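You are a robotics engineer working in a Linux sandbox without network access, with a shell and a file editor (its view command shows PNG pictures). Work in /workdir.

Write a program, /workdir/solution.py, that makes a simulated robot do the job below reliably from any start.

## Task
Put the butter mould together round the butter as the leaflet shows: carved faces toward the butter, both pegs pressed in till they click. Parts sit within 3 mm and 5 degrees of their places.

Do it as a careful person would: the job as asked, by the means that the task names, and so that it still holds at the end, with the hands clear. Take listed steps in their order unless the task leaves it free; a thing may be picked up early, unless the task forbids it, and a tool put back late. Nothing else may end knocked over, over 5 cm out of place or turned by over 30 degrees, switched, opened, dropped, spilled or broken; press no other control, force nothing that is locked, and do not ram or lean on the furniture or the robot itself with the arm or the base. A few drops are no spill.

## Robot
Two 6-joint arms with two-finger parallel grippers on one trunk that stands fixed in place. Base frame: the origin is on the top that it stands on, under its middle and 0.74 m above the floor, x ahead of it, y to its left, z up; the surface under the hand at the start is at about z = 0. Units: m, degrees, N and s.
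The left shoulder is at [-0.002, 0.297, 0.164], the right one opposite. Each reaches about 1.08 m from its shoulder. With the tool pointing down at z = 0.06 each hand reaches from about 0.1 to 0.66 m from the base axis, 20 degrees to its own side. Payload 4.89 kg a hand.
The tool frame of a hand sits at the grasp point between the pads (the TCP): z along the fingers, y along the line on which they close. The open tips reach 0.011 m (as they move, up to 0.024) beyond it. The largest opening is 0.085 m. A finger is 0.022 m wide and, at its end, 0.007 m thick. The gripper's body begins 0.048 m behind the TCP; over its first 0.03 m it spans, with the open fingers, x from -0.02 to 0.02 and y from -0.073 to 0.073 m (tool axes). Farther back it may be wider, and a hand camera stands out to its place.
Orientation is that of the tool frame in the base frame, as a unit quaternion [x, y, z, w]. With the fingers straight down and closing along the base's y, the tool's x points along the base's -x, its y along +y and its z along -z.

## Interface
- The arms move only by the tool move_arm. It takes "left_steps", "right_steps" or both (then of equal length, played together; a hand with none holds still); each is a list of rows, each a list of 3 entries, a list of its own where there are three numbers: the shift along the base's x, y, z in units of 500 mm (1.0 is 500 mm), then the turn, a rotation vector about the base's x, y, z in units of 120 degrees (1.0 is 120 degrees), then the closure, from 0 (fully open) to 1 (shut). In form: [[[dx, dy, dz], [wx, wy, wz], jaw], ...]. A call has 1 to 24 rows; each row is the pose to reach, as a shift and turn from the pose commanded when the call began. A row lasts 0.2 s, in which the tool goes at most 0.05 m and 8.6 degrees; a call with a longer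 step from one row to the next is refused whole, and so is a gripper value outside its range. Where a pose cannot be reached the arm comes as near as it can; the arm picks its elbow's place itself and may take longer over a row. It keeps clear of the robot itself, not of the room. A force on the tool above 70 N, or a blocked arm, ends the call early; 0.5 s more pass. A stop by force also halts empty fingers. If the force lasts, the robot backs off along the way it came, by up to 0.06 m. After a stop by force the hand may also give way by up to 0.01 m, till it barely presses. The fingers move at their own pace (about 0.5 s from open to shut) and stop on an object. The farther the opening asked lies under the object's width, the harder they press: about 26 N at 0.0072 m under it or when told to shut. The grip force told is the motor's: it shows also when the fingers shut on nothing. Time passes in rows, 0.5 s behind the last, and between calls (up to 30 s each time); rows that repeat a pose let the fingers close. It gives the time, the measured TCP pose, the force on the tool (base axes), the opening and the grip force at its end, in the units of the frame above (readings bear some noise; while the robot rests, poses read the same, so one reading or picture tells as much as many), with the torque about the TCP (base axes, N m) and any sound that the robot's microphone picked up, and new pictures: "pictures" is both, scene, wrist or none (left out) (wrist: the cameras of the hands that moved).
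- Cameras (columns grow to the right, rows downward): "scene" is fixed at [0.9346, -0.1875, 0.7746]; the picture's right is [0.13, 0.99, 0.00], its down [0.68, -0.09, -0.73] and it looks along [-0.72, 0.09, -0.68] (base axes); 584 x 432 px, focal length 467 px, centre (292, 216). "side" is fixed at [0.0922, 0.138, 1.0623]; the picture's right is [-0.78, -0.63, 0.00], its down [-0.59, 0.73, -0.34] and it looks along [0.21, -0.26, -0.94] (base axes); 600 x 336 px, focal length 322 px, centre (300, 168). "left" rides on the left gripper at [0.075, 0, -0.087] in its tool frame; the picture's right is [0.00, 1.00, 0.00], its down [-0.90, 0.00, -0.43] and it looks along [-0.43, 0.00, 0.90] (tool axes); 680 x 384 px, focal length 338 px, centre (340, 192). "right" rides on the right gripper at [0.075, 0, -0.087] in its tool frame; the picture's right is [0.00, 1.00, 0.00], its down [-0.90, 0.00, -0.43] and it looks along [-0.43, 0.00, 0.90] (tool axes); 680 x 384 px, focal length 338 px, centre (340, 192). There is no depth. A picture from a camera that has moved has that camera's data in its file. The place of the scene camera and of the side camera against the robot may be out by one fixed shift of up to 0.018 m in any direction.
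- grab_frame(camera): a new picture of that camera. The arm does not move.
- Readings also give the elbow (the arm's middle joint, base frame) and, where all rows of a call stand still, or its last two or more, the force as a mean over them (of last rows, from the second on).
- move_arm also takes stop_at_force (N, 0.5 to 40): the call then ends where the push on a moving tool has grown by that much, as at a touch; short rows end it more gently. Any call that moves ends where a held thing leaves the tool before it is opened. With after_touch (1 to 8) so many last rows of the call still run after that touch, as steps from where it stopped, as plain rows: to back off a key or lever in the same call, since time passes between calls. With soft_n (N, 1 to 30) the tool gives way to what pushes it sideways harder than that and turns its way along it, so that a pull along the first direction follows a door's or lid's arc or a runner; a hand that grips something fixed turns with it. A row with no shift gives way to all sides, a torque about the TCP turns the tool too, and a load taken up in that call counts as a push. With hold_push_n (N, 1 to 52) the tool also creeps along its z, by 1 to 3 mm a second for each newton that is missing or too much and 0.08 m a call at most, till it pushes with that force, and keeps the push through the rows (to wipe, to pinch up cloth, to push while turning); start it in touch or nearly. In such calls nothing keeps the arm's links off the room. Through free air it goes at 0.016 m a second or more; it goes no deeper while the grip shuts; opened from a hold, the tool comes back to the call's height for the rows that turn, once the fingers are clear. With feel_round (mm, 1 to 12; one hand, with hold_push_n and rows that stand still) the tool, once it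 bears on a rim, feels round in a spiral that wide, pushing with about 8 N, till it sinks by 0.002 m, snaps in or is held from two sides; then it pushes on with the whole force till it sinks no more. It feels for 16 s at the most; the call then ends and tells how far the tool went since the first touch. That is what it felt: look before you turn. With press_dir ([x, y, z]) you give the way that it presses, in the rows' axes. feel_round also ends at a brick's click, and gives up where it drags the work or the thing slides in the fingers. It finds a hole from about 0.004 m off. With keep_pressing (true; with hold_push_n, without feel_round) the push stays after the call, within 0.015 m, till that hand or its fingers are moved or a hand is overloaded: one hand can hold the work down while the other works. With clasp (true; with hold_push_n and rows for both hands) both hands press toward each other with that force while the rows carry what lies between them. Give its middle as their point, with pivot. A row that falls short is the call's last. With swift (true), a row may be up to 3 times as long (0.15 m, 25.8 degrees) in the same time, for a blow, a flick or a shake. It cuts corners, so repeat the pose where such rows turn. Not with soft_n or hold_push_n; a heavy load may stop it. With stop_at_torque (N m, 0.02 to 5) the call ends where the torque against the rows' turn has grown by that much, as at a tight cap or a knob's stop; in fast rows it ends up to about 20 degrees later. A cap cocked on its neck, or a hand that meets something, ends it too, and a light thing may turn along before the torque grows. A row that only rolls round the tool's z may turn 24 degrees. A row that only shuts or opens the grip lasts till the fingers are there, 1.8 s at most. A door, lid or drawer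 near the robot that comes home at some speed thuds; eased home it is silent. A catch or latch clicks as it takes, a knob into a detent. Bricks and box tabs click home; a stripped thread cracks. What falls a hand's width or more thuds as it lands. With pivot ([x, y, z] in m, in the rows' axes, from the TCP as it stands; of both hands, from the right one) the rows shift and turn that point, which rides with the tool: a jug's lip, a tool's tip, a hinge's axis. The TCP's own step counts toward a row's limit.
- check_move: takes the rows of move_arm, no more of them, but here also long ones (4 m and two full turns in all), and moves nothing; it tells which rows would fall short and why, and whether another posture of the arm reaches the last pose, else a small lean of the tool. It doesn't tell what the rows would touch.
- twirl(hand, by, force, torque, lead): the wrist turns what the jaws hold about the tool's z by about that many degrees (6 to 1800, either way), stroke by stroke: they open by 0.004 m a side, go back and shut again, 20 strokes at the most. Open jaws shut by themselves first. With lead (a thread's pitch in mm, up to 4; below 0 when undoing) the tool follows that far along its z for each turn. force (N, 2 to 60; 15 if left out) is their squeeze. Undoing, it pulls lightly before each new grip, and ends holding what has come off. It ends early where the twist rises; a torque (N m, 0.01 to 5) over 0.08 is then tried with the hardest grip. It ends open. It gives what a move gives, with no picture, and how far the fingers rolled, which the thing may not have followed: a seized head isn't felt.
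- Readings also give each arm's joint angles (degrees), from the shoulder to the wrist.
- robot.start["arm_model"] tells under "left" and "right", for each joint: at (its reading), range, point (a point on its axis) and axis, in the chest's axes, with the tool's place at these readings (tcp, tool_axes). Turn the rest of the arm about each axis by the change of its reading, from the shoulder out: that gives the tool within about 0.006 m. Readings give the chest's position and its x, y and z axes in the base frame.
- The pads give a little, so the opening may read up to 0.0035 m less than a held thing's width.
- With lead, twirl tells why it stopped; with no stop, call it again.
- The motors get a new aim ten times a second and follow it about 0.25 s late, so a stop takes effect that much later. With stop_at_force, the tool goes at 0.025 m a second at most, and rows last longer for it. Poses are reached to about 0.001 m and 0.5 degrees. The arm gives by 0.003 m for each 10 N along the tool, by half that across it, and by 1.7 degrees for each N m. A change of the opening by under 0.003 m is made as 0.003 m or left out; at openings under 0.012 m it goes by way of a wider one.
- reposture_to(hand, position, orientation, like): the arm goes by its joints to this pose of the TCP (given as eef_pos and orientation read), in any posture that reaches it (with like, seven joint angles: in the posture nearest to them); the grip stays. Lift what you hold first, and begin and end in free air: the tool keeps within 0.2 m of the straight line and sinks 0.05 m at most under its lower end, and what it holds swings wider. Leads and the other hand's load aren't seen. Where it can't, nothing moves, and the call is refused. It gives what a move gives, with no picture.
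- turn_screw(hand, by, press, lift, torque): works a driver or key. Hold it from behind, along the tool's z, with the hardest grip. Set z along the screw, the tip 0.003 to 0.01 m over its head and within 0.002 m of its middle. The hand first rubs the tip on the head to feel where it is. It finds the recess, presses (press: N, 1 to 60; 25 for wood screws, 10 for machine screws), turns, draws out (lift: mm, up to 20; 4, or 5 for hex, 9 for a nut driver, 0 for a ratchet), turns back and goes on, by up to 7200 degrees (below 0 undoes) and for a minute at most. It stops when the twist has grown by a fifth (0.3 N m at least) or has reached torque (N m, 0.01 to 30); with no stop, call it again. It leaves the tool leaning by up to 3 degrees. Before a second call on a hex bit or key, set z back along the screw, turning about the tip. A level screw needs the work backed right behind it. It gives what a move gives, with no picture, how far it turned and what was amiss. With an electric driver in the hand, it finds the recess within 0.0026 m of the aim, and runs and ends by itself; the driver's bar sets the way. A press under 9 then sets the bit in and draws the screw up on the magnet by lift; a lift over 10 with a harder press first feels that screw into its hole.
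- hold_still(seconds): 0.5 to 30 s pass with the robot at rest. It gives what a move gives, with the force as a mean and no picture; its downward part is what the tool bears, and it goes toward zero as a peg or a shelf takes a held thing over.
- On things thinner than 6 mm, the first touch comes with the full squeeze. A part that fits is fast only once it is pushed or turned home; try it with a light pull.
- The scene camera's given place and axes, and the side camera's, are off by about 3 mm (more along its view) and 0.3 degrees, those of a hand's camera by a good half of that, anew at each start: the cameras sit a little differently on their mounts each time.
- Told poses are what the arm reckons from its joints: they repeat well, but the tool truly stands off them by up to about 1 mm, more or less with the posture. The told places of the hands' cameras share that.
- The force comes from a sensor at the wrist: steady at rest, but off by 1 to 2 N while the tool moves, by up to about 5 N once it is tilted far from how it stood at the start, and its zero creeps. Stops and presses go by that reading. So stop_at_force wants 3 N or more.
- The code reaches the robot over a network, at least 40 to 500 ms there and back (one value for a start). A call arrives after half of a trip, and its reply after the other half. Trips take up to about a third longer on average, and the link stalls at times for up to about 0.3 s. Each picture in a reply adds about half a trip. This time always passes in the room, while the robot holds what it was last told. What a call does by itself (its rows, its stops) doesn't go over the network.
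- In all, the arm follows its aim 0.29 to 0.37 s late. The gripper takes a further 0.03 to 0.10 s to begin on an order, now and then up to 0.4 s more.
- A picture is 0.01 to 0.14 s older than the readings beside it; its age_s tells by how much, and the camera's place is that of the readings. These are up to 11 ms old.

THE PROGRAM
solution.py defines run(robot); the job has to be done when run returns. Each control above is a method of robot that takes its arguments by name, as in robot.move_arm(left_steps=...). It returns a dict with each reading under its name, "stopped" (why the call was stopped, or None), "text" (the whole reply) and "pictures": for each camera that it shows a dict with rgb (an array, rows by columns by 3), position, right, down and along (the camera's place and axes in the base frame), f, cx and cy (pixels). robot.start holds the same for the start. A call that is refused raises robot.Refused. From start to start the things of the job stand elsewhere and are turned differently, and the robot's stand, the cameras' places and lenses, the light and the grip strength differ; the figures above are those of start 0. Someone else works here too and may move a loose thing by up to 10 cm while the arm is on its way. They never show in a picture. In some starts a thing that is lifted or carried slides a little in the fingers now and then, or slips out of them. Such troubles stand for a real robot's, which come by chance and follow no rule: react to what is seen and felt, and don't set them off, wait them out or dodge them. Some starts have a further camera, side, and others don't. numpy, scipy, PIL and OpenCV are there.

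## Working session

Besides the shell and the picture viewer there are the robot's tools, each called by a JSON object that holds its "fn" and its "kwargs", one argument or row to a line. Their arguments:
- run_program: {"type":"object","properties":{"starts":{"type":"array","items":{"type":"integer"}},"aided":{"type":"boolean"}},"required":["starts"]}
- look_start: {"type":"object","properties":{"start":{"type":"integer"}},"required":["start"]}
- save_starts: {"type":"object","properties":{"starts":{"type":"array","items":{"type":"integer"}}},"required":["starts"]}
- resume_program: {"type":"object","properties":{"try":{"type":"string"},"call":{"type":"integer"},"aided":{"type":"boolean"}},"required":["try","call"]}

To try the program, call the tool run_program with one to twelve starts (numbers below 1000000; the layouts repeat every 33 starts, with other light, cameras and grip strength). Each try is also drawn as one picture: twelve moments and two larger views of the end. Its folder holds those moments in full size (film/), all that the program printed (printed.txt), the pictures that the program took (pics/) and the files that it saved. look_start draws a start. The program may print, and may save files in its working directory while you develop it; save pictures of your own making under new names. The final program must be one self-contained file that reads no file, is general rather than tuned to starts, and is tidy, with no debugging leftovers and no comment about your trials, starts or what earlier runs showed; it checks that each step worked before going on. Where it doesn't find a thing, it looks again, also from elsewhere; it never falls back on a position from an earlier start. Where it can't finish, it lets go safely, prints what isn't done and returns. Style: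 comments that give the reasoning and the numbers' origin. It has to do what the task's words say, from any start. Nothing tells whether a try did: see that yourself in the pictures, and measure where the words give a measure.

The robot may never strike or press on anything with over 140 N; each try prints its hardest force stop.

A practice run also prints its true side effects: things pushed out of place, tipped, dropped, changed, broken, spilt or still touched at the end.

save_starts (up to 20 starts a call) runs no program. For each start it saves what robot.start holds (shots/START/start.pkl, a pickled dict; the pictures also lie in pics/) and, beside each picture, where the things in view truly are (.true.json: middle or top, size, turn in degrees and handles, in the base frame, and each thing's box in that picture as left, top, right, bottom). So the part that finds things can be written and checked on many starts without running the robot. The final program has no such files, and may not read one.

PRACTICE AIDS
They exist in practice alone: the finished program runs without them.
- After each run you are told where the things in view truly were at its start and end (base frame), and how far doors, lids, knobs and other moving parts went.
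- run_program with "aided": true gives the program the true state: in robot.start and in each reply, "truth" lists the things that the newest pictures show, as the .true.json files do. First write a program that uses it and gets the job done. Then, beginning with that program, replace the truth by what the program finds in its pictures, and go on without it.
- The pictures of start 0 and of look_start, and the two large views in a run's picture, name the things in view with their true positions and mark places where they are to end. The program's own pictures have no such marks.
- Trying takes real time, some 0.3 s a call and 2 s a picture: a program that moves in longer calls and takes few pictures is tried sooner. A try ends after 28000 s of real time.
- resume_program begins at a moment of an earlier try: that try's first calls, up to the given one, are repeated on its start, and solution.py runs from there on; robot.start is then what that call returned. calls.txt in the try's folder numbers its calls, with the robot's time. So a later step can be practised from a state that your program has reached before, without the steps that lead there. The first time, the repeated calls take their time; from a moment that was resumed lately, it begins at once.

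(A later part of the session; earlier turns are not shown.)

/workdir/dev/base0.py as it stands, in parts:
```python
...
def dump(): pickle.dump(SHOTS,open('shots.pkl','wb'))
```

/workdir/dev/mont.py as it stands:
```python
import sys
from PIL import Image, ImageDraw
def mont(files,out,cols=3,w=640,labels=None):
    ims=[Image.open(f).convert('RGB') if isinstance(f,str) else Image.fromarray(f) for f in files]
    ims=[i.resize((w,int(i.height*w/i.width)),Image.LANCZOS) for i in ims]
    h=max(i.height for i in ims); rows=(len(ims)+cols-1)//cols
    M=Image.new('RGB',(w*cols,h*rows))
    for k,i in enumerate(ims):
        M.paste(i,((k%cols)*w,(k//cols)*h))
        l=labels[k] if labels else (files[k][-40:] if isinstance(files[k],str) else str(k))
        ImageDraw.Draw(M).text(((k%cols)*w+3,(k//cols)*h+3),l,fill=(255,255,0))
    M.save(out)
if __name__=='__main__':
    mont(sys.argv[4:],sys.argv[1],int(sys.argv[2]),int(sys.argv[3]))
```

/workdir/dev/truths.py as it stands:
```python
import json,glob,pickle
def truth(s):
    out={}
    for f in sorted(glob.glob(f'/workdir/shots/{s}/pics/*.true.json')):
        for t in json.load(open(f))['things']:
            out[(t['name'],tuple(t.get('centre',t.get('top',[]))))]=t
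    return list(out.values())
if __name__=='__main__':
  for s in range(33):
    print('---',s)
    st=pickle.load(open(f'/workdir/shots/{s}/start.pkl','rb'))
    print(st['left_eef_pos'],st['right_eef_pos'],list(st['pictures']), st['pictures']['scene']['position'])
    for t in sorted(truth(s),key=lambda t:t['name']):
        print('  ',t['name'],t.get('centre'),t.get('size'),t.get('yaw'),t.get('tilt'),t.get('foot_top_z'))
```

View /workdir/dev/a.png

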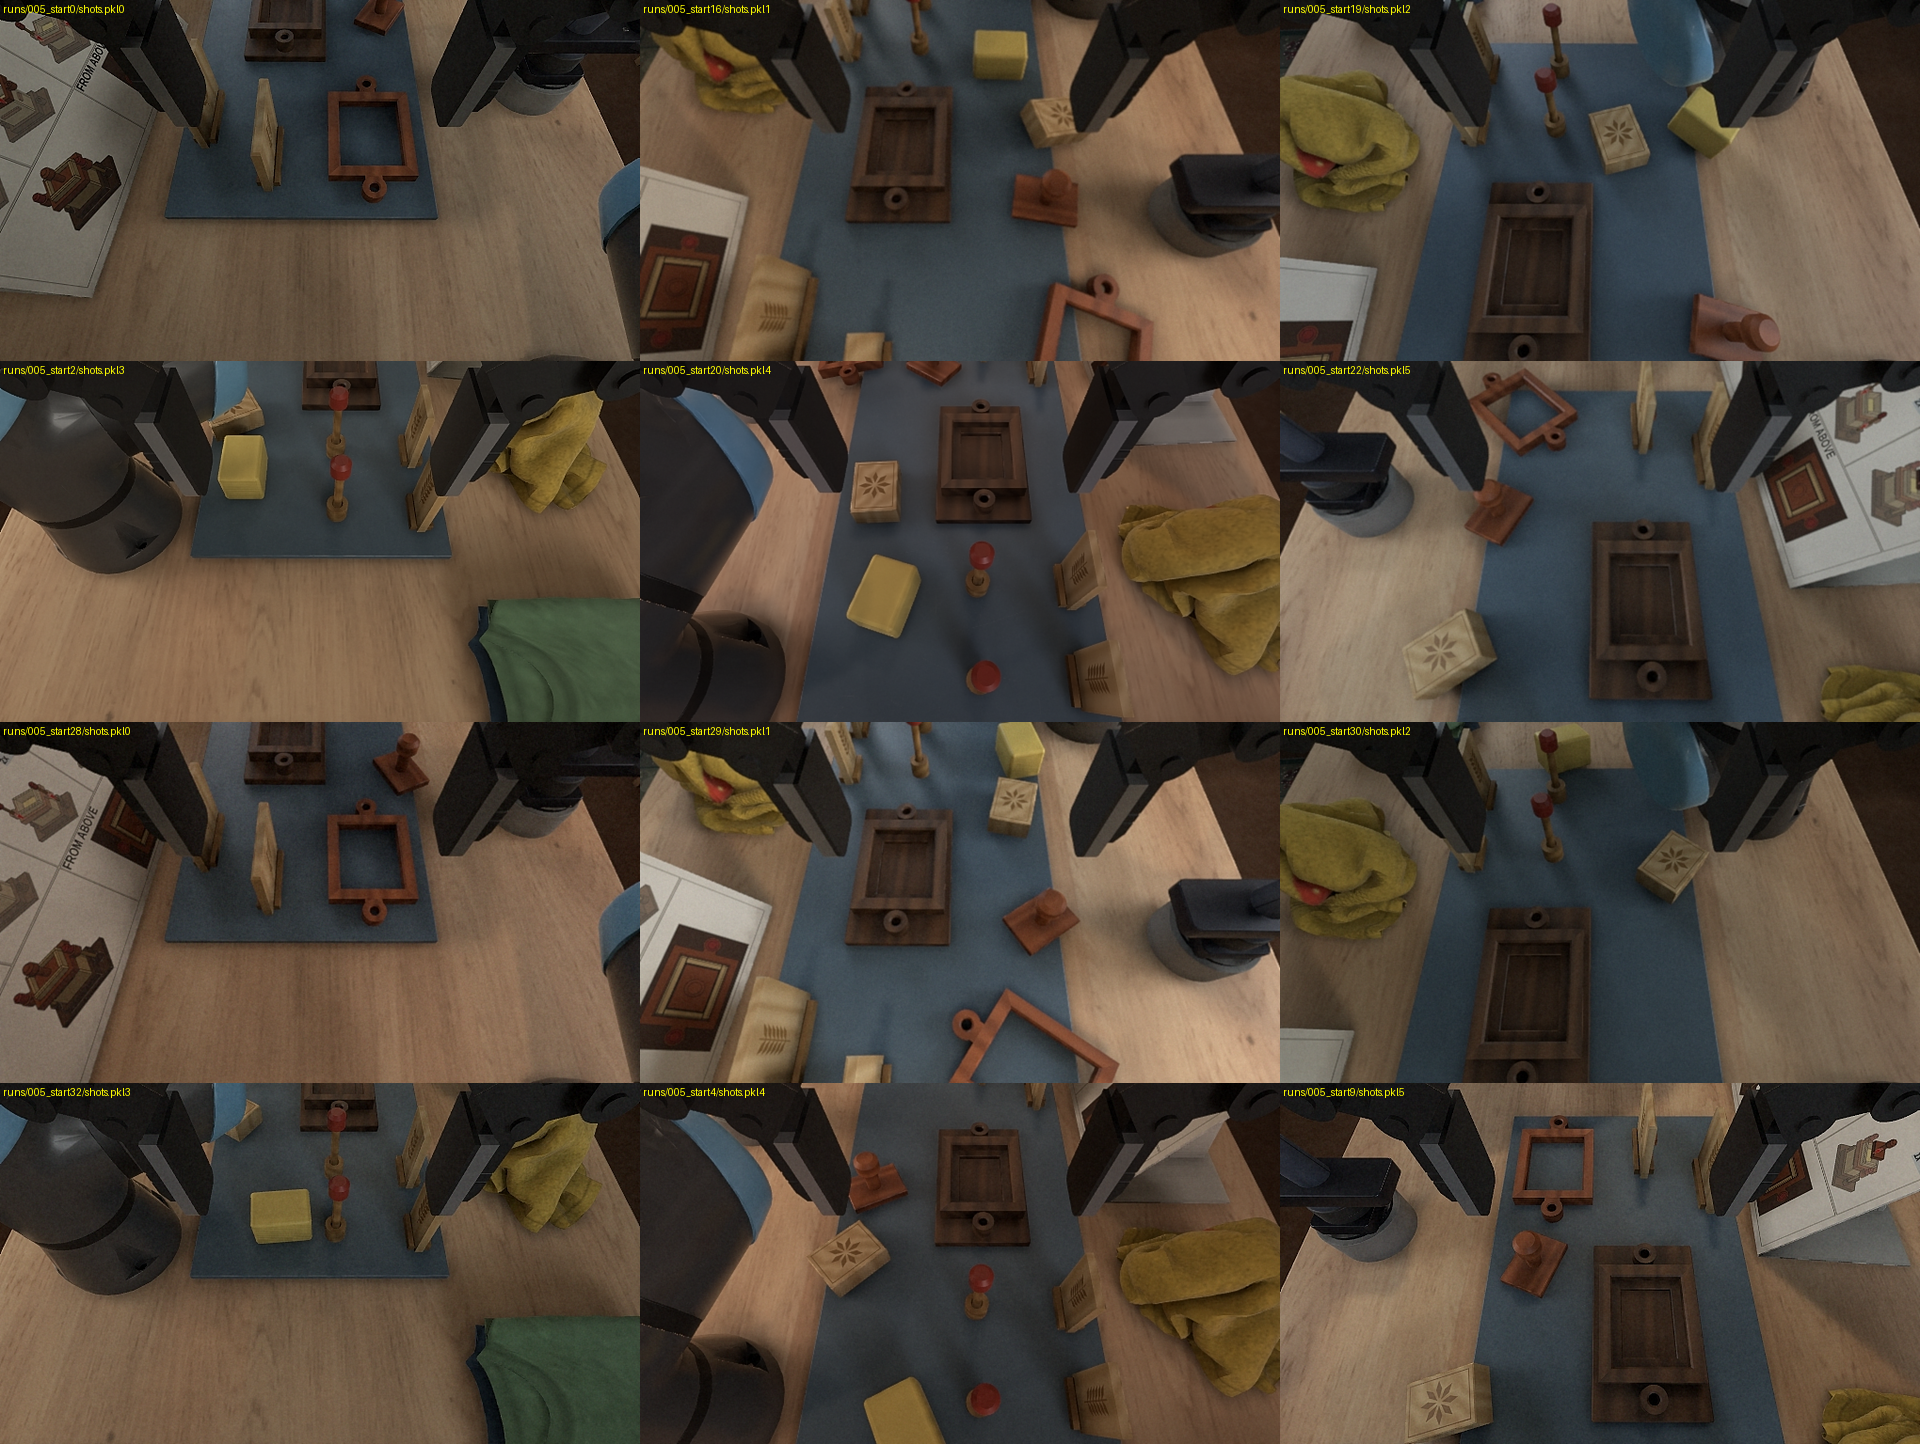

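```bash
cd /workdir; mkdir -p src; cat > src/10_geometry.py <<'E'
import itertools
from functools import cached_property

import cv2
import numpy as np
from scipy.spatial import ConvexHull
from scipy.spatial.transform import Rotation

MM = 0.001
DEG = np.pi / 180


# ------------------------------------------------------------------------------------------------
# Poses: 4 x 4 matrices, lengths in metres, angles given in degrees
# ------------------------------------------------------------------------------------------------

def shift(x=0.0, y=0.0, z=0.0):
    pose = np.eye(4)
    pose[:3, 3] = x, y, z
    return pose


def turn(x=0.0, y=0.0, z=0.0):
    """The turn by the rotation vector (x, y, z)."""
    pose = np.eye(4)
    pose[:3, :3] = cv2.Rodrigues(np.array([x, y, z], float) * DEG)[0]
    return pose


def inverse(pose):
    back = np.eye(4)
    back[:3, :3] = pose[:3, :3].T
    back[:3, 3] = -pose[:3, 3] @ pose[:3, :3]
    return back


def apply(pose, points):
    return np.asarray(points) @ pose[:3, :3].T + pose[:3, 3]


def turn_of(pose):
    return Rotation.from_matrix(pose[:3, :3]).as_rotvec() / DEG


def yaw_of(pose):
    return np.arctan2(pose[1, 0], pose[0, 0]) / DEG


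def angle_between(a, b):
    return np.arccos(np.clip(np.dot(a, b), -1, 1)) / DEG


def length(vectors):
    return np.linalg.norm(vectors, axis=-1)


def unit(vectors):
    return vectors / (length(vectors)[..., None] + 1e-12)

E
cat > src/20_shapes.py <<'E'

# ------------------------------------------------------------------------------------------------
# Shapes. The sizes (mm, half sizes across) were measured by fitting these models to close-up
# pictures from the hand cameras. A part's origin is the middle of its underside, x runs along it
# and z points up as it sits in the mould.
# ------------------------------------------------------------------------------------------------

DARK, CHERRY, PALE, YELLOW, RED, BLUE, TABLE, BLACK = range(8)


def rectangle(half_x, half_y, z, at=(0, 0)):
    return np.array([[at[0] + i * half_x, at[1] + j * half_y, z]
                     for i, j in ((1, 1), (-1, 1), (-1, -1), (1, -1))]) * MM


def circle(radius, z, at=(0, 0), count=16):
    a = np.arange(count) * 2 * np.pi / count
    return np.c_[at[0] + radius * np.cos(a), at[1] + radius * np.sin(a), np.full(count, z)] * MM


class Shape:
    """A union of convex solids, with sample points along the edges that show in a picture."""

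    def __init__(self, name, alike=()):
        self.name = name
        self.alike = [np.eye(4), *alike]    # the turns that leave it as it was
        self.solids, self.colours, self.hulls = [], [], []
        self.edge_points, self.edge_ways, self.drums = [], [], []

    def add_solid(self, corners, colour):
        planes = ConvexHull(corners).equations
        self.solids.append(planes[np.unique(planes.round(5), axis=0, return_index=True)[1]])
        self.colours.append(colour)
        self.hulls.append(corners)

    def add_line(self, a, b):
        count = int(length(b - a) / (4 * MM))
        for k in range(1, count):
            self.edge_points.append(a + (b - a) * k / count)
            self.edge_ways.append(unit(b - a))

    def add_circle(self, radius, z, at=(0, 0)):
        ring = circle(radius, z, at, max(12, int(1.6 * radius)))
        self.edge_points += list(ring)
        self.edge_ways += list(unit(np.roll(ring, 1, 0) - np.roll(ring, -1, 0)))

    def add_outlines(self, rings):
        for k in range(4):
            for ring in rings:
                self.add_line(ring[k - 1], ring[k])
            for low, high in zip(rings, rings[1:]):
                self.add_line(low[k], high[k])

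    def add_box(self, levels, colour, at=(0, 0)):
        """A box with chamfers, given as (half x, half y, z) from the bottom up."""
        rings = [rectangle(*level, at) for level in levels]
        self.add_solid(np.vstack(rings), colour)
        self.add_outlines(rings)

    def add_frame(self, outside, levels, colour):
        """Four mitred walls; levels gives the opening as in add_box."""
        inner = [rectangle(*level) for level in levels]
        outer = [rectangle(*outside, levels[k][2]) for k in (0, -1)]
        for k in range(4):
            self.add_solid(np.vstack([ring[[k - 1, k]] for ring in inner + outer]), colour)
        self.add_outlines(inner)
        self.add_outlines(outer)

    def add_turned(self, levels, colour, at=(0, 0)):
        """A round piece, given as (radius, z) from the bottom up."""
        self.add_solid(np.vstack([circle(*level, at) for level in levels]), colour)
        for level in levels:
            self.add_circle(*level, at)
        for (radius, low), (other, high) in zip(levels, levels[1:]):
            if radius == other:
                heights = np.arange(low + 3, high - 2, 4)
                self.drums.append((np.array(at) * MM, radius * MM, heights * MM))

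    @cached_property
    def corners(self):
        return np.vstack(self.hulls)

    @cached_property
    def middle(self):
        return (self.corners.min(0) + self.corners.max(0)) / 2

    @cached_property
    def reach(self):
        return length(self.corners - self.middle).max()

    @cached_property
    def cloud(self):
        """Evenly spread points in and round the shape, their distance to it and its colour there."""
        low, high = self.corners.min(0) - 14 * MM, self.corners.max(0) + 14 * MM
        steps = np.arange(30000)[:, None] / 1.22074408 ** np.arange(1, 4)    # the R3 sequence
        points = low + (high - low) * (steps % 1)
        each = self.distances(points)
        return points, each.min(0), np.array(self.colours)[each.argmin(0)]

    def distances(self, points):
        """From each solid, negative inside; too small off a corner, which errs on the safe side."""
        return np.array([(points @ s[:, :3].T + s[:, 3]).max(1) for s in self.solids])

    def edges(self, eye):
        """Edge points and their directions, with the round pieces' outlines as seen from eye."""
        points, ways = [np.array(self.edge_points)], [np.array(self.edge_ways)]
        for at, radius, heights in self.drums:
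            away = eye[:2] - at
            if length(away) > 1.5 * radius:
                for sign in (1, -1):
                    a = np.arctan2(away[1], away[0]) + sign * np.arccos(radius / length(away))
                    spot = at + radius * np.array([np.cos(a), np.sin(a)])
                    points.append(np.c_[np.tile(spot, (len(heights), 1)), heights])
                    ways.append(np.tile([0.0, 0.0, 1.0], (len(heights), 1)))
        return np.vstack(points), np.vstack(ways)

    def cast(self, eye, rays):
        """For each unit ray: distance to the first hit (inf if none), its colour and its normal."""
        depth = np.full(len(rays), np.inf)
        colour, normal = np.full(len(rays), -1), np.zeros((len(rays), 3))
        near = np.flatnonzero(length(np.cross(rays, self.middle - eye)) < self.reach)
        for planes, tint in zip(self.solids, self.colours) if len(near) else ():
            slope = rays[near] @ planes[:, :3].T + 1e-12
            # Solids are shrunk by 0.05 mm, or they would hide their own edges.
            cut = -(planes[:, :3] @ eye + planes[:, 3] + 0.05 * MM) / slope
            entries = np.where(slope < 0, cut, -np.inf)
            enter, leave = entries.max(1), np.where(slope > 0, cut, np.inf).min(1)
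            hit = (enter > 0) & (enter < leave) & (enter < depth[near])
            depth[near[hit]], colour[near[hit]] = enter[hit], tint
            normal[near[hit]] = planes[entries[hit].argmax(1), :3]
        return depth, colour, normal


HALF_TURN = turn(z=180)
EAR = 78            # mm from the mould's middle to a peg's axis


def make_foot():
    foot = Shape("foot", [HALF_TURN])
    foot.add_box([(97.6, 59.6, 0.3), (97.6, 59.6, 11.7)], DARK)
    foot.add_frame((63, 53), [(48.7, 38.7, 11.7), (48.7, 38.7, 28), (50.7, 40.7, 30)], DARK)
    foot.add_frame((50, 40), [(38, 28, 11.7), (38, 28, 14.5), (39.5, 29.5, 16)], DARK)
    for at in ((EAR, 0), (-EAR, 0)):
        foot.add_turned([(13, 11.7), (13, 30)], DARK, at)
        foot.add_circle(7.3, 30, at)
    return foot


def make_block():
    block = Shape("rosette block", [HALF_TURN])
    block.add_box([(37.3, 27.3, 0.3), (37.3, 27.3, 29.7)], PALE)
    return block


def make_butter():
    # Its edges are rounded, so that its outline is that of a box 0.7 mm smaller all round.
    over = shift(z=46 * MM) @ turn(x=180)
    butter = Shape("butter", [HALF_TURN, over, over @ HALF_TURN])
    butter.add_box([(35.3, 25.3, 0.7), (35.3, 25.3, 45.3)], YELLOW)
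    return butter


def make_side(name, half, ledge):
    """The carved face is at -y; the ledge that bears the hoop is on the other face."""
    side = Shape(name)
    side.add_box([(half, 5, 0), (half, 5, 86), (half - 2, 3, 90)], PALE)
    side.add_box([(ledge, 2.9, 49), (ledge, 2.9, 58.7)], CHERRY, (0, 7.8))
    return side


def make_rails(half):
    rails = Shape("rails")
    for y in (10, -10):
        rails.add_box([(half, 3.9, 0), (half, 3.9, 10)], PALE, (0, y))
    return rails


def make_hoop():
    over = shift(z=16 * MM) @ turn(x=180)
    hoop = Shape("hoop", [HALF_TURN, over, over @ HALF_TURN])
    hoop.add_frame((63, 53), [(51, 41, 0), (49, 39, 2), (49, 39, 14), (51, 41, 16)], CHERRY)
    for sign in (1, -1):
        hoop.add_turned([(14, 0), (14, 16)], CHERRY, (sign * EAR, 0))
        hoop.add_box([(4.5, 10, 0), (4.5, 10, 16)], CHERRY, (sign * 66, 0))
        for z in (0, 16):
            hoop.add_circle(7.4, z, (sign * EAR, 0))
    return hoop


def make_peg():
    peg = Shape("peg")
    peg.add_turned([(5, 1), (5, 84)], PALE)
    peg.add_turned([(11, 84), (11, 100), (7, 104)], RED)
    return peg


def make_cup():
    cup = Shape("cup")
    cup.add_turned([(13, 0), (13, 24)], PALE)
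    return cup


def make_plunger():
    plunger = Shape("plunger", [HALF_TURN])
    plunger.add_box([(36.8, 26.8, 2), (36.8, 26.8, 10.8)], CHERRY)
    plunger.add_turned([(9, 10.8), (9, 41)], CHERRY)
    plunger.add_turned([(10, 41), (15, 45), (15, 58), (10, 63)], CHERRY)
    return plunger


FOOT, BLOCK, BUTTER = make_foot(), make_block(), make_butter()
WIDE, NARROW = make_side("wide side", 48, 35.8), make_side("narrow side", 27.5, 15.3)
HOOP, PEG, PLUNGER = make_hoop(), make_peg(), make_plunger()
HOLDERS = {WIDE: make_rails(40), NARROW: make_rails(24), PEG: make_cup()}


def tip_reach(opening):
    """How far the finger tips stand beyond the TCP: they swing on an arc, from 11 to 24 mm."""
    return np.sqrt(0.057 ** 2 - (opening / 2 - 0.0062) ** 2) - 0.033


def make_gripper(opening, margin=0.0):
    """Both fingers in the tool's frame, grown by margin (mm)."""
    gripper, gap, tip = Shape("gripper"), opening / 2 / MM, tip_reach(opening) / MM
    for sign in (1, -1):
        for levels in ([(11, 0, 7, tip + margin), (11, 0, 14, tip - 22), (11, 0, 17, tip - 38)],
                       [(13, 6, 17, tip - 28), (20, 5, 28, tip - 42), (20, 5, 36, tip - 60)]):
            gripper.add_solid(np.vstack([
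                rectangle(half + margin, (out - inner) / 2 + margin, z,
                          (0, sign * (gap + (out + inner) / 2)))
                for half, inner, out, z in levels]), BLACK)
    return gripper


class Thing:
    """A shape at a pose in the base frame."""

    def __init__(self, shape, pose):
        self.shape, self.pose = shape, pose

    @property
    def middle(self):
        return apply(self.pose, self.shape.middle)

    @property
    def corners(self):
        return apply(self.pose, self.shape.corners)

    def distance(self, points):
        return self.shape.distances(apply(inverse(self.pose), points)).min(0)


def cast(things, eye, rays):
    """For each unit ray: distance, index of the thing hit (-1 if none), colour and normal."""
    depth, index = np.full(len(rays), np.inf), np.full(len(rays), -1)
    colour, normal = np.full(len(rays), -1), np.zeros((len(rays), 3))
    for k, thing in enumerate(things):
        axes = thing.pose[:3, :3]
        d, c, n = thing.shape.cast((eye - thing.pose[:3, 3]) @ axes, rays @ axes)
        hit = d < depth
        depth[hit], index[hit], colour[hit], normal[hit] = d[hit], k, c[hit], n[hit] @ axes.T
    return depth, index, colour, normal

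E
cat > dev/common.py <<'E'
import sys,glob,pickle,json,os
sys.path.insert(0,'/workdir/dev')
from mont import mont
from truths import truth
for f in sorted(glob.glob('/workdir/src/*.py')): exec(compile(open(f).read(),f,'exec'))
np.set_printoptions(precision=2,suppress=True,linewidth=170)
NAMES={'carved rosette block':BLOCK,'cold butter pat':BUTTER,'wide mould side':WIDE,'narrow mould side':NARROW,'mould hoop':HOOP,'butter plunger':PLUNGER,'locking peg':PEG,'butter mould foot':FOOT}
def true_things(tr):
    out=[]
    for t in tr:
        if t['name'] in NAMES:
            sh=NAMES[t['name']]; m=sh.middle.copy(); m[2]=t['size'][2]/2
            th=Thing(sh,shift(*t['centre'])@turn(z=t['yaw'])@shift(*-m)); th.tilt=t['tilt']; out.append(th)
    return out
E
cat > dev/colours.py <<'E'
exec(open('/workdir/dev/common.py').read())
board=Shape('b'); board.add_box([(160,340,0),(160,340,12)],BLUE)
tab=Shape('t'); tab.add_box([(200,100,-10),(200,100,0)],TABLE,(-20,-40)); tab.add_box([(130,420,-10),(130,420,0)],TABLE,(30,0))
out=[];ims=[]
for f in sorted(glob.glob('runs/005_*/shots.pkl')):
    s=int(f.split('start')[1].split('/')[0]); S=pickle.load(open(f,'rb')); T=true_things(truth(s))
    F=[t for t in T if t.shape is FOOT][0]
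    T+=[Thing(HOLDERS[t.shape],t.pose) for t in T if t.shape in HOLDERS]+[Thing(b,shift(.32,F.pose[1,3],0)) for b in (board,tab)]
    for vi,v in enumerate(S):
        tool=np.eye(4); tool[:3,:3]=v['tR']; tool[:3,3]=v['tp']
        A=T+[Thing(make_gripper(v['w'],1),tool)]
        yy,xx=np.mgrid[0:384:4,0:680:4]
        rays=unit(((xx.reshape(-1,1)-339.5)*v['right']+(yy.reshape(-1,1)-191.5)*v['down'])/v['f']+v['along'])
        d,i,c,n=cast(A,v['position'],rays)
        c[np.isin(i,[k for k,t in enumerate(A) if getattr(t,'tilt',0)])]=-1
        c=c.reshape(yy.shape); u=(c+1).astype(np.uint8); ok=(cv2.erode(u,np.ones((3,3)))==cv2.dilate(u,np.ones((3,3))))&(yy<300)
        out.append(dict(s=s,vi=vi,side=v['side'],lab=np.where(ok,c,-1),rgb=cv2.GaussianBlur(v['rgb'].astype(np.float32),(0,0),1)[::4,::4].copy()))
        if s==0 and vi==0:
            m=cv2.resize((c==BLACK).astype(np.uint8),None,fx=4,fy=4,interpolation=0); im=(255*(v['rgb']/255)**.6).astype(np.uint8); im[cv2.dilate(m,np.ones((3,3)))!=m]=(0,255,0); ims.append(im)
pickle.dump(out,open('dev/col.pkl','wb'))
pal=np.array([[120,70,30],[255,110,40],[255,230,170],[255,255,0],[255,0,60],[60,120,255],[0,220,120],[150,150,150]],np.uint8)
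P=np.zeros((700,700,3),np.uint8);Q=P.copy()
for o in out:
    for k in range(7):
        x=o['rgb'][o['lab']==k]
        if len(x)<5: continue
        x=np.log(x[np.random.randint(len(x),size=min(len(x),25))]+4)
        a=x[:,0]-x[:,1]; b=x[:,1]-x[:,2]
        P[np.clip(500-b*400,0,699).astype(int),np.clip(200+a*400,0,699).astype(int)]=pal[k]
        Q[np.clip(1150-x[:,0]*200,0,699).astype(int),np.clip(200+a*400,0,699).astype(int)]=pal[k]
for I in (P,Q): I[:,200]=255; I[500]=255
mont([P,Q,ims[0]],'dev/a.png',3,660)
for k in range(8):
    med=[];sd=[]
    for o in out:
        x=np.log(o['rgb'][o['lab']==k]+4)
        if len(x)>10:
            f=np.c_[x[:,0]-x[:,1],x[:,1]-x[:,2],x[:,0]]; med.append(np.median(f,0)); sd.append(1.48*np.median(abs(f-med[-1]),0))
    print(k,np.median(med,0),'between',np.std(med,0),'within',np.median(sd,0))
E
time python3 dev/colours.py
```

```text
0 [0.3  0.27 3.91] between [0.2  0.12 0.22] within [0.04 0.05 0.24]
1 [0.52 0.37 4.42] between [0.2  0.12 0.21] within [0.04 0.06 0.16]
2 [0.23 0.39 4.49] between [0.18 0.12 0.29] within [0.04 0.06 0.23]
3 [0.15 0.6  4.86] between [0.05 0.05 0.23] within [0.01 0.02 0.07]
4 [0.8  0.18 4.39] between [0.26 0.15 0.26] within [0.1  0.05 0.1 ]
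5 [-0.14 -0.08  3.98] between [0.2 0.1 0.2] within [0.02 0.02 0.11]
6 [0.2  0.23 4.86] between [0.18 0.1  0.19] within [0.02 0.02 0.07]
7 [0.08 0.09 3.7 ] between [0.21 0.12 0.23] within [0.05 0.06 0.59]
real	0m11.583s
user	0m11.172s
sys	0m0.291s
```

View /workdir/dev/a.png

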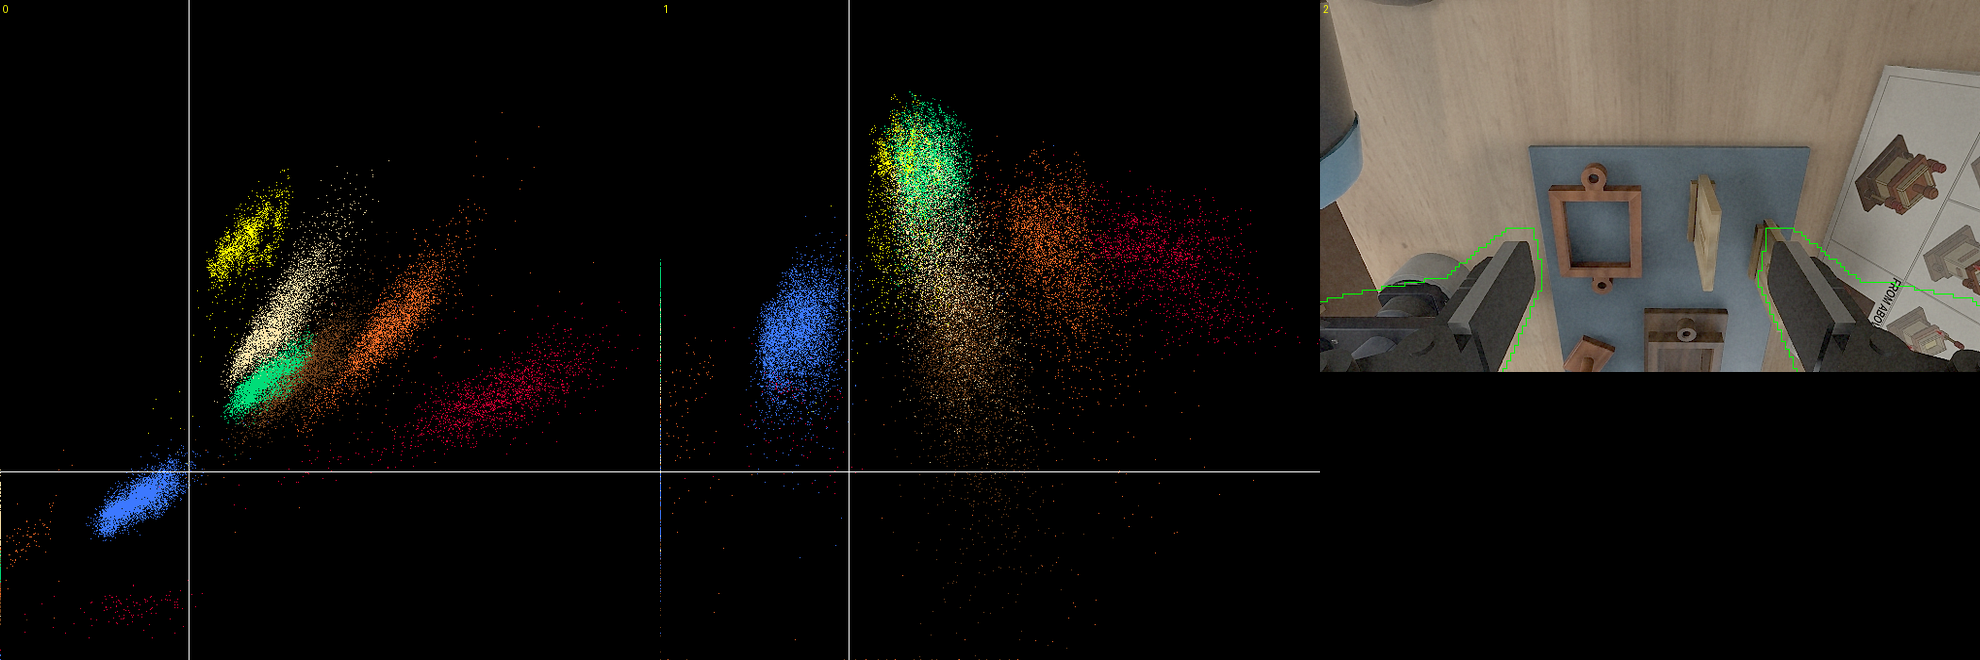

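```bash
cd /workdir; python3 - <<'E'
exec(open('/workdir/dev/common.py').read())
out=pickle.load(open('dev/col.pkl','rb')); bad=[]
for o in out:
    x=np.median(o['rgb'][o['lab']==BLUE],0)
    if x[0]<20: print(o['s'],o['vi'],x); bad.append((o['s'],o['vi']))
for s in (0,16): print(np.array([np.median(o['rgb'][o['lab']==BLUE],0) for o in out if o['s']==s]).round().T)
mont([pickle.load(open(f'runs/005_start{s}/shots.pkl','rb'))[i]['rgb'] for s,i in bad[:6]],'dev/a.png',3,500)
E
```

```text
28 3 [ 17.38  63.58 114.21]
28 4 [ 16.85  63.04 115.09]
28 8 [ 17.68  65.45 119.58]
28 9 [ 18.62  66.96 121.45]
28 10 [ 16.98  62.76 114.08]
28 11 [ 18.5   66.95 121.09]
28 12 [ 16.48  62.3  114.21]
[[40. 49. 49. 48. 44. 48. 46. 50. 48. 44. 46. 41. 41. 48. 44. 45. 39. 41. 49. 50. 46. 44.]
 [49. 60. 61. 56. 53. 57. 55. 58. 57. 52. 55. 50. 49. 59. 53. 56. 48. 50. 59. 61. 57. 55.]
 [54. 67. 68. 61. 58. 61. 60. 62. 62. 57. 60. 55. 54. 66. 59. 62. 53. 56. 64. 68. 64. 62.]]
[[52. 56. 49. 55. 51. 55. 57. 57. 51. 56. 54. 55. 59. 55. 55. 50. 49. 51. 60. 56. 57. 53.]
 [59. 64. 56. 64. 60. 64. 67. 66. 60. 66. 63. 65. 70. 61. 60. 56. 55. 58. 68. 62. 64. 59.]
 [62. 68. 59. 71. 67. 69. 73. 71. 66. 73. 70. 71. 78. 65. 63. 60. 58. 62. 72. 65. 68. 63.]]
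```

View /workdir/dev/a.png

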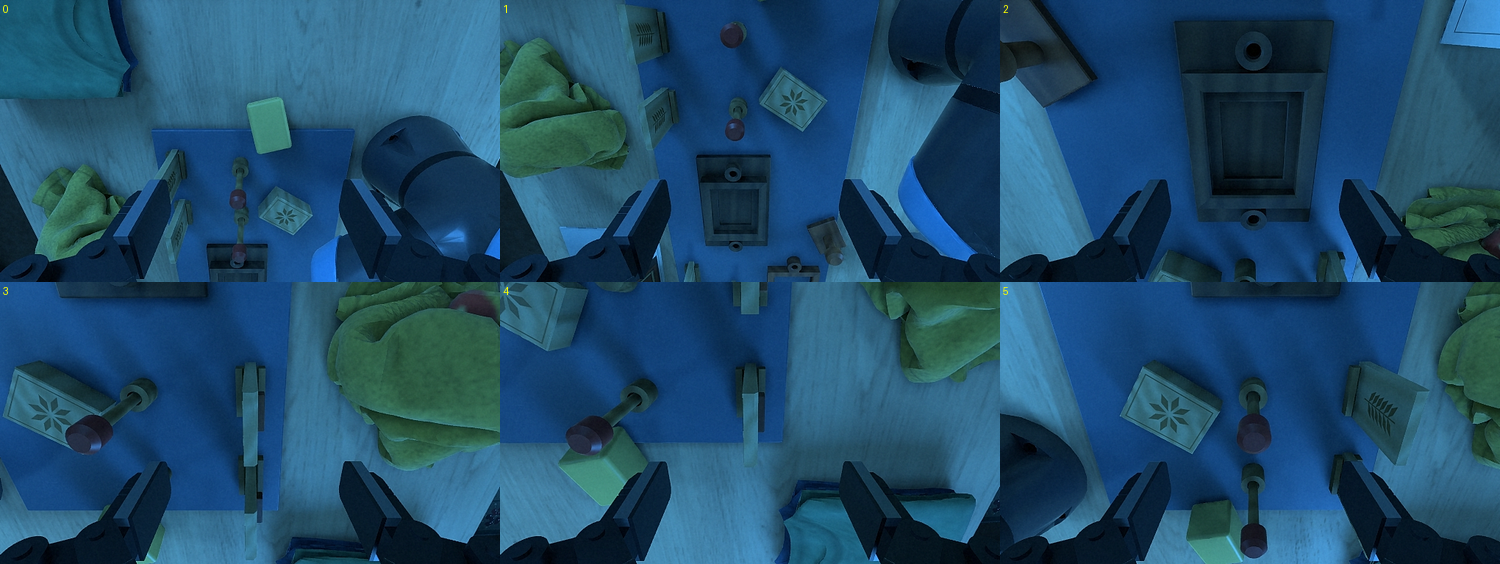

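{"fn": "save_starts", "kwargs": {
  "starts": [33,34,35,36,37,38,39,40,41,42,43,44,45,46,47,48,49,50,51,52]
}}

```text
shots/33: start.pkl, pics/000_scene.true.json, pics/000_right.true.json, pics/000_left.true.json, pics/000_side.true.json
shots/34: start.pkl, pics/000_scene.true.json, pics/000_right.true.json, pics/000_left.true.json, pics/000_side.true.json
shots/35: start.pkl, pics/000_scene.true.json, pics/000_right.true.json, pics/000_left.true.json, pics/000_side.true.json
shots/36: start.pkl, pics/000_scene.true.json, pics/000_right.true.json, pics/000_left.true.json, pics/000_side.true.json
shots/37: start.pkl, pics/000_scene.true.json, pics/000_right.true.json, pics/000_left.true.json, pics/000_side.true.json
shots/38: start.pkl, pics/000_scene.true.json, pics/000_right.true.json, pics/000_left.true.json, pics/000_side.true.json
shots/39: start.pkl, pics/000_scene.true.json, pics/000_right.true.json, pics/000_left.true.json, pics/000_side.true.json
shots/40: start.pkl, pics/000_scene.true.json, pics/000_right.true.json, pics/000_left.true.json, pics/000_side.true.json
shots/41: start.pkl, pics/000_scene.true.json, pics/000_right.true.json, pics/000_left.true.json, pics/000_side.true.json
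shots/42: start.pkl, pics/000_scene.true.json, pics/000_right.true.json, pics/000_left.true.json, pics/000_side.true.json
shots/43: start.pkl, pics/000_scene.true.json, pics/000_right.true.json, pics/000_left.true.json, pics/000_side.true.json
shots/44: start.pkl, pics/000_scene.true.json, pics/000_right.true.json, pics/000_left.true.json, pics/000_side.true.json
shots/45: start.pkl, pics/000_scene.true.json, pics/000_right.true.json, pics/000_left.true.json, pics/000_side.true.json
shots/46: start.pkl, pics/000_scene.true.json, pics/000_right.true.json, pics/000_left.true.json, pics/000_side.true.json
shots/47: start.pkl, pics/000_scene.true.json, pics/000_right.true.json, pics/000_left.true.json, pics/000_side.true.json
shots/48: start.pkl, pics/000_scene.true.json, pics/000_right.true.json, pics/000_left.true.json, pics/000_side.true.json
shots/49: start.pkl, pics/000_scene.true.json, pics/000_right.true.json, pics/000_left.true.json, pics/000_side.true.json
shots/50: start.pkl, pics/000_scene.true.json, pics/000_right.true.json, pics/000_left.true.json, pics/000_side.true.json
shots/51: start.pkl, pics/000_scene.true.json, pics/000_right.true.json, pics/000_left.true.json, pics/000_side.true.json
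shots/52: start.pkl, pics/000_scene.true.json, pics/000_right.true.json, pics/000_left.true.json, pics/000_side.true.json
```

{"fn": "save_starts", "kwargs": {
  "starts": [53,54,55,56,57,58,59,60,61,62,63,64,65,66,67,68,69,70,71,72]
}}

```text
shots/53: start.pkl, pics/000_scene.true.json, pics/000_right.true.json, pics/000_left.true.json, pics/000_side.true.json
shots/54: start.pkl, pics/000_scene.true.json, pics/000_right.true.json, pics/000_left.true.json, pics/000_side.true.json
shots/55: start.pkl, pics/000_scene.true.json, pics/000_right.true.json, pics/000_left.true.json, pics/000_side.true.json
shots/56: start.pkl, pics/000_scene.true.json, pics/000_right.true.json, pics/000_left.true.json, pics/000_side.true.json
shots/57: start.pkl, pics/000_scene.true.json, pics/000_right.true.json, pics/000_left.true.json, pics/000_side.true.json
shots/58: start.pkl, pics/000_scene.true.json, pics/000_right.true.json, pics/000_left.true.json, pics/000_side.true.json
shots/59: start.pkl, pics/000_scene.true.json, pics/000_right.true.json, pics/000_left.true.json, pics/000_side.true.json
shots/60: start.pkl, pics/000_scene.true.json, pics/000_right.true.json, pics/000_left.true.json, pics/000_side.true.json
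shots/61: start.pkl, pics/000_scene.true.json, pics/000_right.true.json, pics/000_left.true.json, pics/000_side.true.json
shots/62: start.pkl, pics/000_scene.true.json, pics/000_right.true.json, pics/000_left.true.json, pics/000_side.true.json
shots/63: start.pkl, pics/000_scene.true.json, pics/000_right.true.json, pics/000_left.true.json, pics/000_side.true.json
shots/64: start.pkl, pics/000_scene.true.json, pics/000_right.true.json, pics/000_left.true.json, pics/000_side.true.json
shots/65: start.pkl, pics/000_scene.true.json, pics/000_right.true.json, pics/000_left.true.json, pics/000_side.true.json
shots/66: start.pkl, pics/000_scene.true.json, pics/000_right.true.json, pics/000_left.true.json, pics/000_side.true.json
shots/67: start.pkl, pics/000_scene.true.json, pics/000_right.true.json, pics/000_left.true.json, pics/000_side.true.json
shots/68: start.pkl, pics/000_scene.true.json, pics/000_right.true.json, pics/000_left.true.json, pics/000_side.true.json
shots/69: start.pkl, pics/000_scene.true.json, pics/000_right.true.json, pics/000_left.true.json, pics/000_side.true.json
shots/70: start.pkl, pics/000_scene.true.json, pics/000_right.true.json, pics/000_left.true.json, pics/000_side.true.json
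shots/71: start.pkl, pics/000_scene.true.json, pics/000_right.true.json, pics/000_left.true.json, pics/000_side.true.json
shots/72: start.pkl, pics/000_scene.true.json, pics/000_right.true.json, pics/000_left.true.json, pics/000_side.true.json
```

```bash
cd /workdir; python3 - <<'E'
exec(open('/workdir/dev/common.py').read())
fs=[(s,c) for s in range(72) for c in ('left','right','scene','side')]
from PIL import Image
mont([np.array(Image.open(f'shots/{s}/pics/000_{c}.png').convert('RGB').resize((125,72),Image.LANCZOS)) for s,c in fs],'dev/a.png',16,125,[f'{s}{c[0]}' for s,c in fs])
E
```

```text
(no output)
```

View /workdir/dev/a.png

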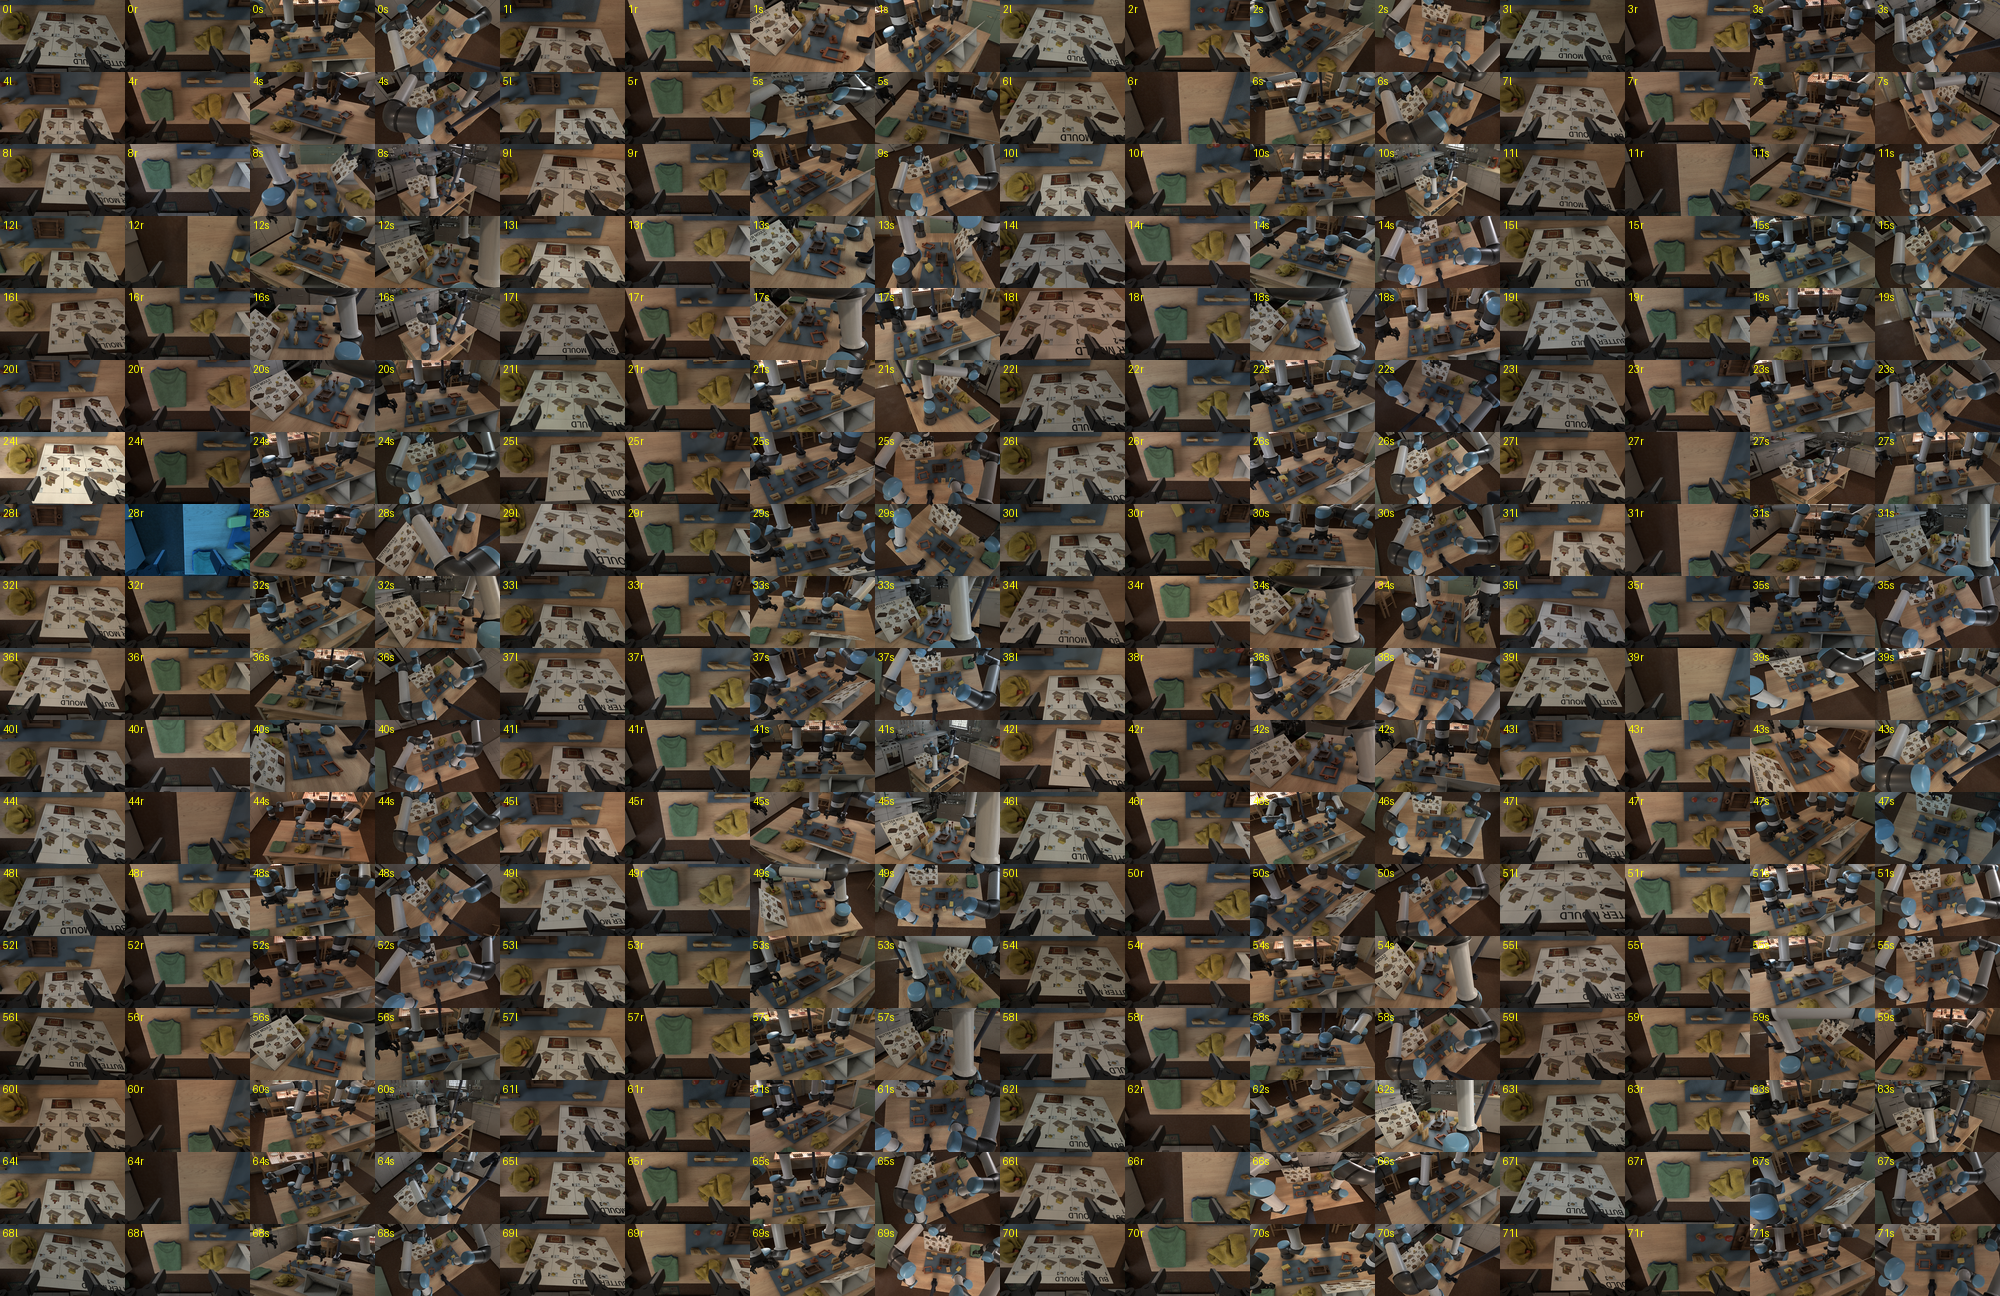

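```bash
cd /workdir; python3 - <<'E'
exec(open('/workdir/dev/common.py').read())
out=pickle.load(open('dev/col.pkl','rb'))
keys=sorted({(o['s'],o['side']) for o in out}); ref={}
for k in keys:
    O=[o for o in out if (o['s'],o['side'])==k and o['vi']<6]
    ref[k]=[np.log(np.median(np.vstack([o['rgb'][o['lab']==c] for o in O]),0)) for c in (BLUE,TABLE)]
Rm=np.median(list(ref.values()),0); print(np.exp(Rm)); print(np.array([np.r_[(r[1]-r[0]).mean(),-np.diff(r[1]-r[0])] for r in ref.values()]).T)
F=[];Lb=[];K=[]
for o in out:
    r=ref[o['s'],o['side']]; g=np.exp(Rm.mean(0)-np.mean(r,0)); m=o['lab']>=0
    x=np.log(o['rgb'][m]*g+4); sat=((Rm[1]-Rm[0])@[1,0,-1])/((r[1]-r[0])@[1,0,-1])
    a=(x[:,0]-x[:,1]-.04)*sat; b=(x[:,1]-x[:,2]-.07)*sat
    F.append(np.c_[np.degrees(np.arctan2(b,a)),np.hypot(a,b),x[:,0],a,b]); Lb.append(o['lab'][m]); K.append(np.full(m.sum(),keys.index((o['s'],o['side']))))
F=np.vstack(F);Lb=np.concatenate(Lb);K=np.concatenate(K)
for c in range(8):
    f=F[Lb==c]; h=np.radians(np.median(f[:,0])); off=f[:,4]*np.cos(h)-f[:,3]*np.sin(h)
    print(c,'hue',np.percentile(f[:,0],[2,16,50,84,98]),'off',np.percentile(off*10,[2,16,84,98]),'sat',np.percentile(f[:,1],[2,16,50,84,98]),'L',np.percentile(f[:,2],[2,16,50,84,98]),'between',np.std([np.median(F[(Lb==c)&(K==k),:3],0) for k in range(len(keys)) if ((Lb==c)&(K==k)).any()],0), 'corr',np.corrcoef(f[:,1],f[:,2])[0,1].round(2))
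E
```

```text
[[ 49.33  58.67  64.6 ]
 [119.64  96.01  73.89]]
[[0.4  0.57 0.5  0.48 0.5  0.55 0.55 0.57 0.5  0.4  0.51 0.57 0.56 0.56 0.49 0.65 0.52 0.6  0.31 0.49 0.51 0.41 0.5  0.4 ]
 [0.39 0.38 0.4  0.37 0.39 0.37 0.39 0.34 0.39 0.36 0.39 0.38 0.39 0.34 0.39 0.38 0.38 0.58 0.39 0.37 0.4  0.38 0.4  0.35]
 [0.37 0.34 0.36 0.34 0.37 0.35 0.35 0.32 0.36 0.34 0.36 0.35 0.35 0.32 0.36 0.34 0.37 0.34 0.38 0.34 0.36 0.36 0.37 0.32]]
0 hue [19.07 31.46 37.57 42.4  49.87] off [-0.69 -0.29  0.31  0.81] sat [0.12 0.25 0.33 0.41 0.52] L [2.94 3.6  3.91 4.15 4.35] between [1.12 0.05 0.06] corr -0.17
1 hue [15.23 24.79 31.76 36.37 42.26] off [-0.98 -0.54  0.51  1.45] sat [0.31 0.44 0.56 0.67 0.87] L [3.47 4.11 4.44 4.64 4.82] between [2.33 0.05 0.08] corr -0.37
2 hue [47.   57.65 60.76 63.54 67.3 ] off [-0.71 -0.21  0.17  0.39] sat [0.22 0.27 0.34 0.48 0.66] L [3.71 4.15 4.54 4.83 4.99] between [2.18 0.04 0.12] corr -0.63
3 hue [76.51 78.79 80.08 81.78 85.05] off [-0.38 -0.13  0.16  0.46] sat [0.36 0.5  0.56 0.6  0.71] L [4.13 4.48 4.85 4.98 5.09] between [1.08 0.03 0.09] corr -0.25
4 hue [-8.94  4.05  8.71 12.24 17.19] off [-1.14 -0.57  0.56  1.46] sat [0.32 0.66 0.8  0.96 1.13] L [3.96 4.17 4.4  4.55 4.73] between [1.91 0.07 0.12] corr -0.4
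5 hue [-152.77 -144.81 -141.04 -137.59 -132.74] off [-0.52 -0.16  0.15  0.33] sat [0.16 0.22 0.25 0.28 0.32] L [3.57 3.81 3.98 4.12 4.29] between [2.16 0.01 0.05] corr -0.37
6 hue [33.3  43.46 46.82 50.27 54.36] off [-0.55 -0.14  0.13  0.28] sat [0.14 0.2  0.24 0.27 0.3 ] L [4.52 4.7  4.84 4.98 5.13] between [2.96 0.01 0.05] corr -0.24
7 hue [-162.6  -123.9    29.73   59.95  132.79] off [-0.74 -0.4   0.66  2.57] sat [0.01 0.04 0.08 0.24 0.53] L [2.95 3.26 3.7  4.39 4.95] between [35.95  0.04  0.11] corr 0.26
```

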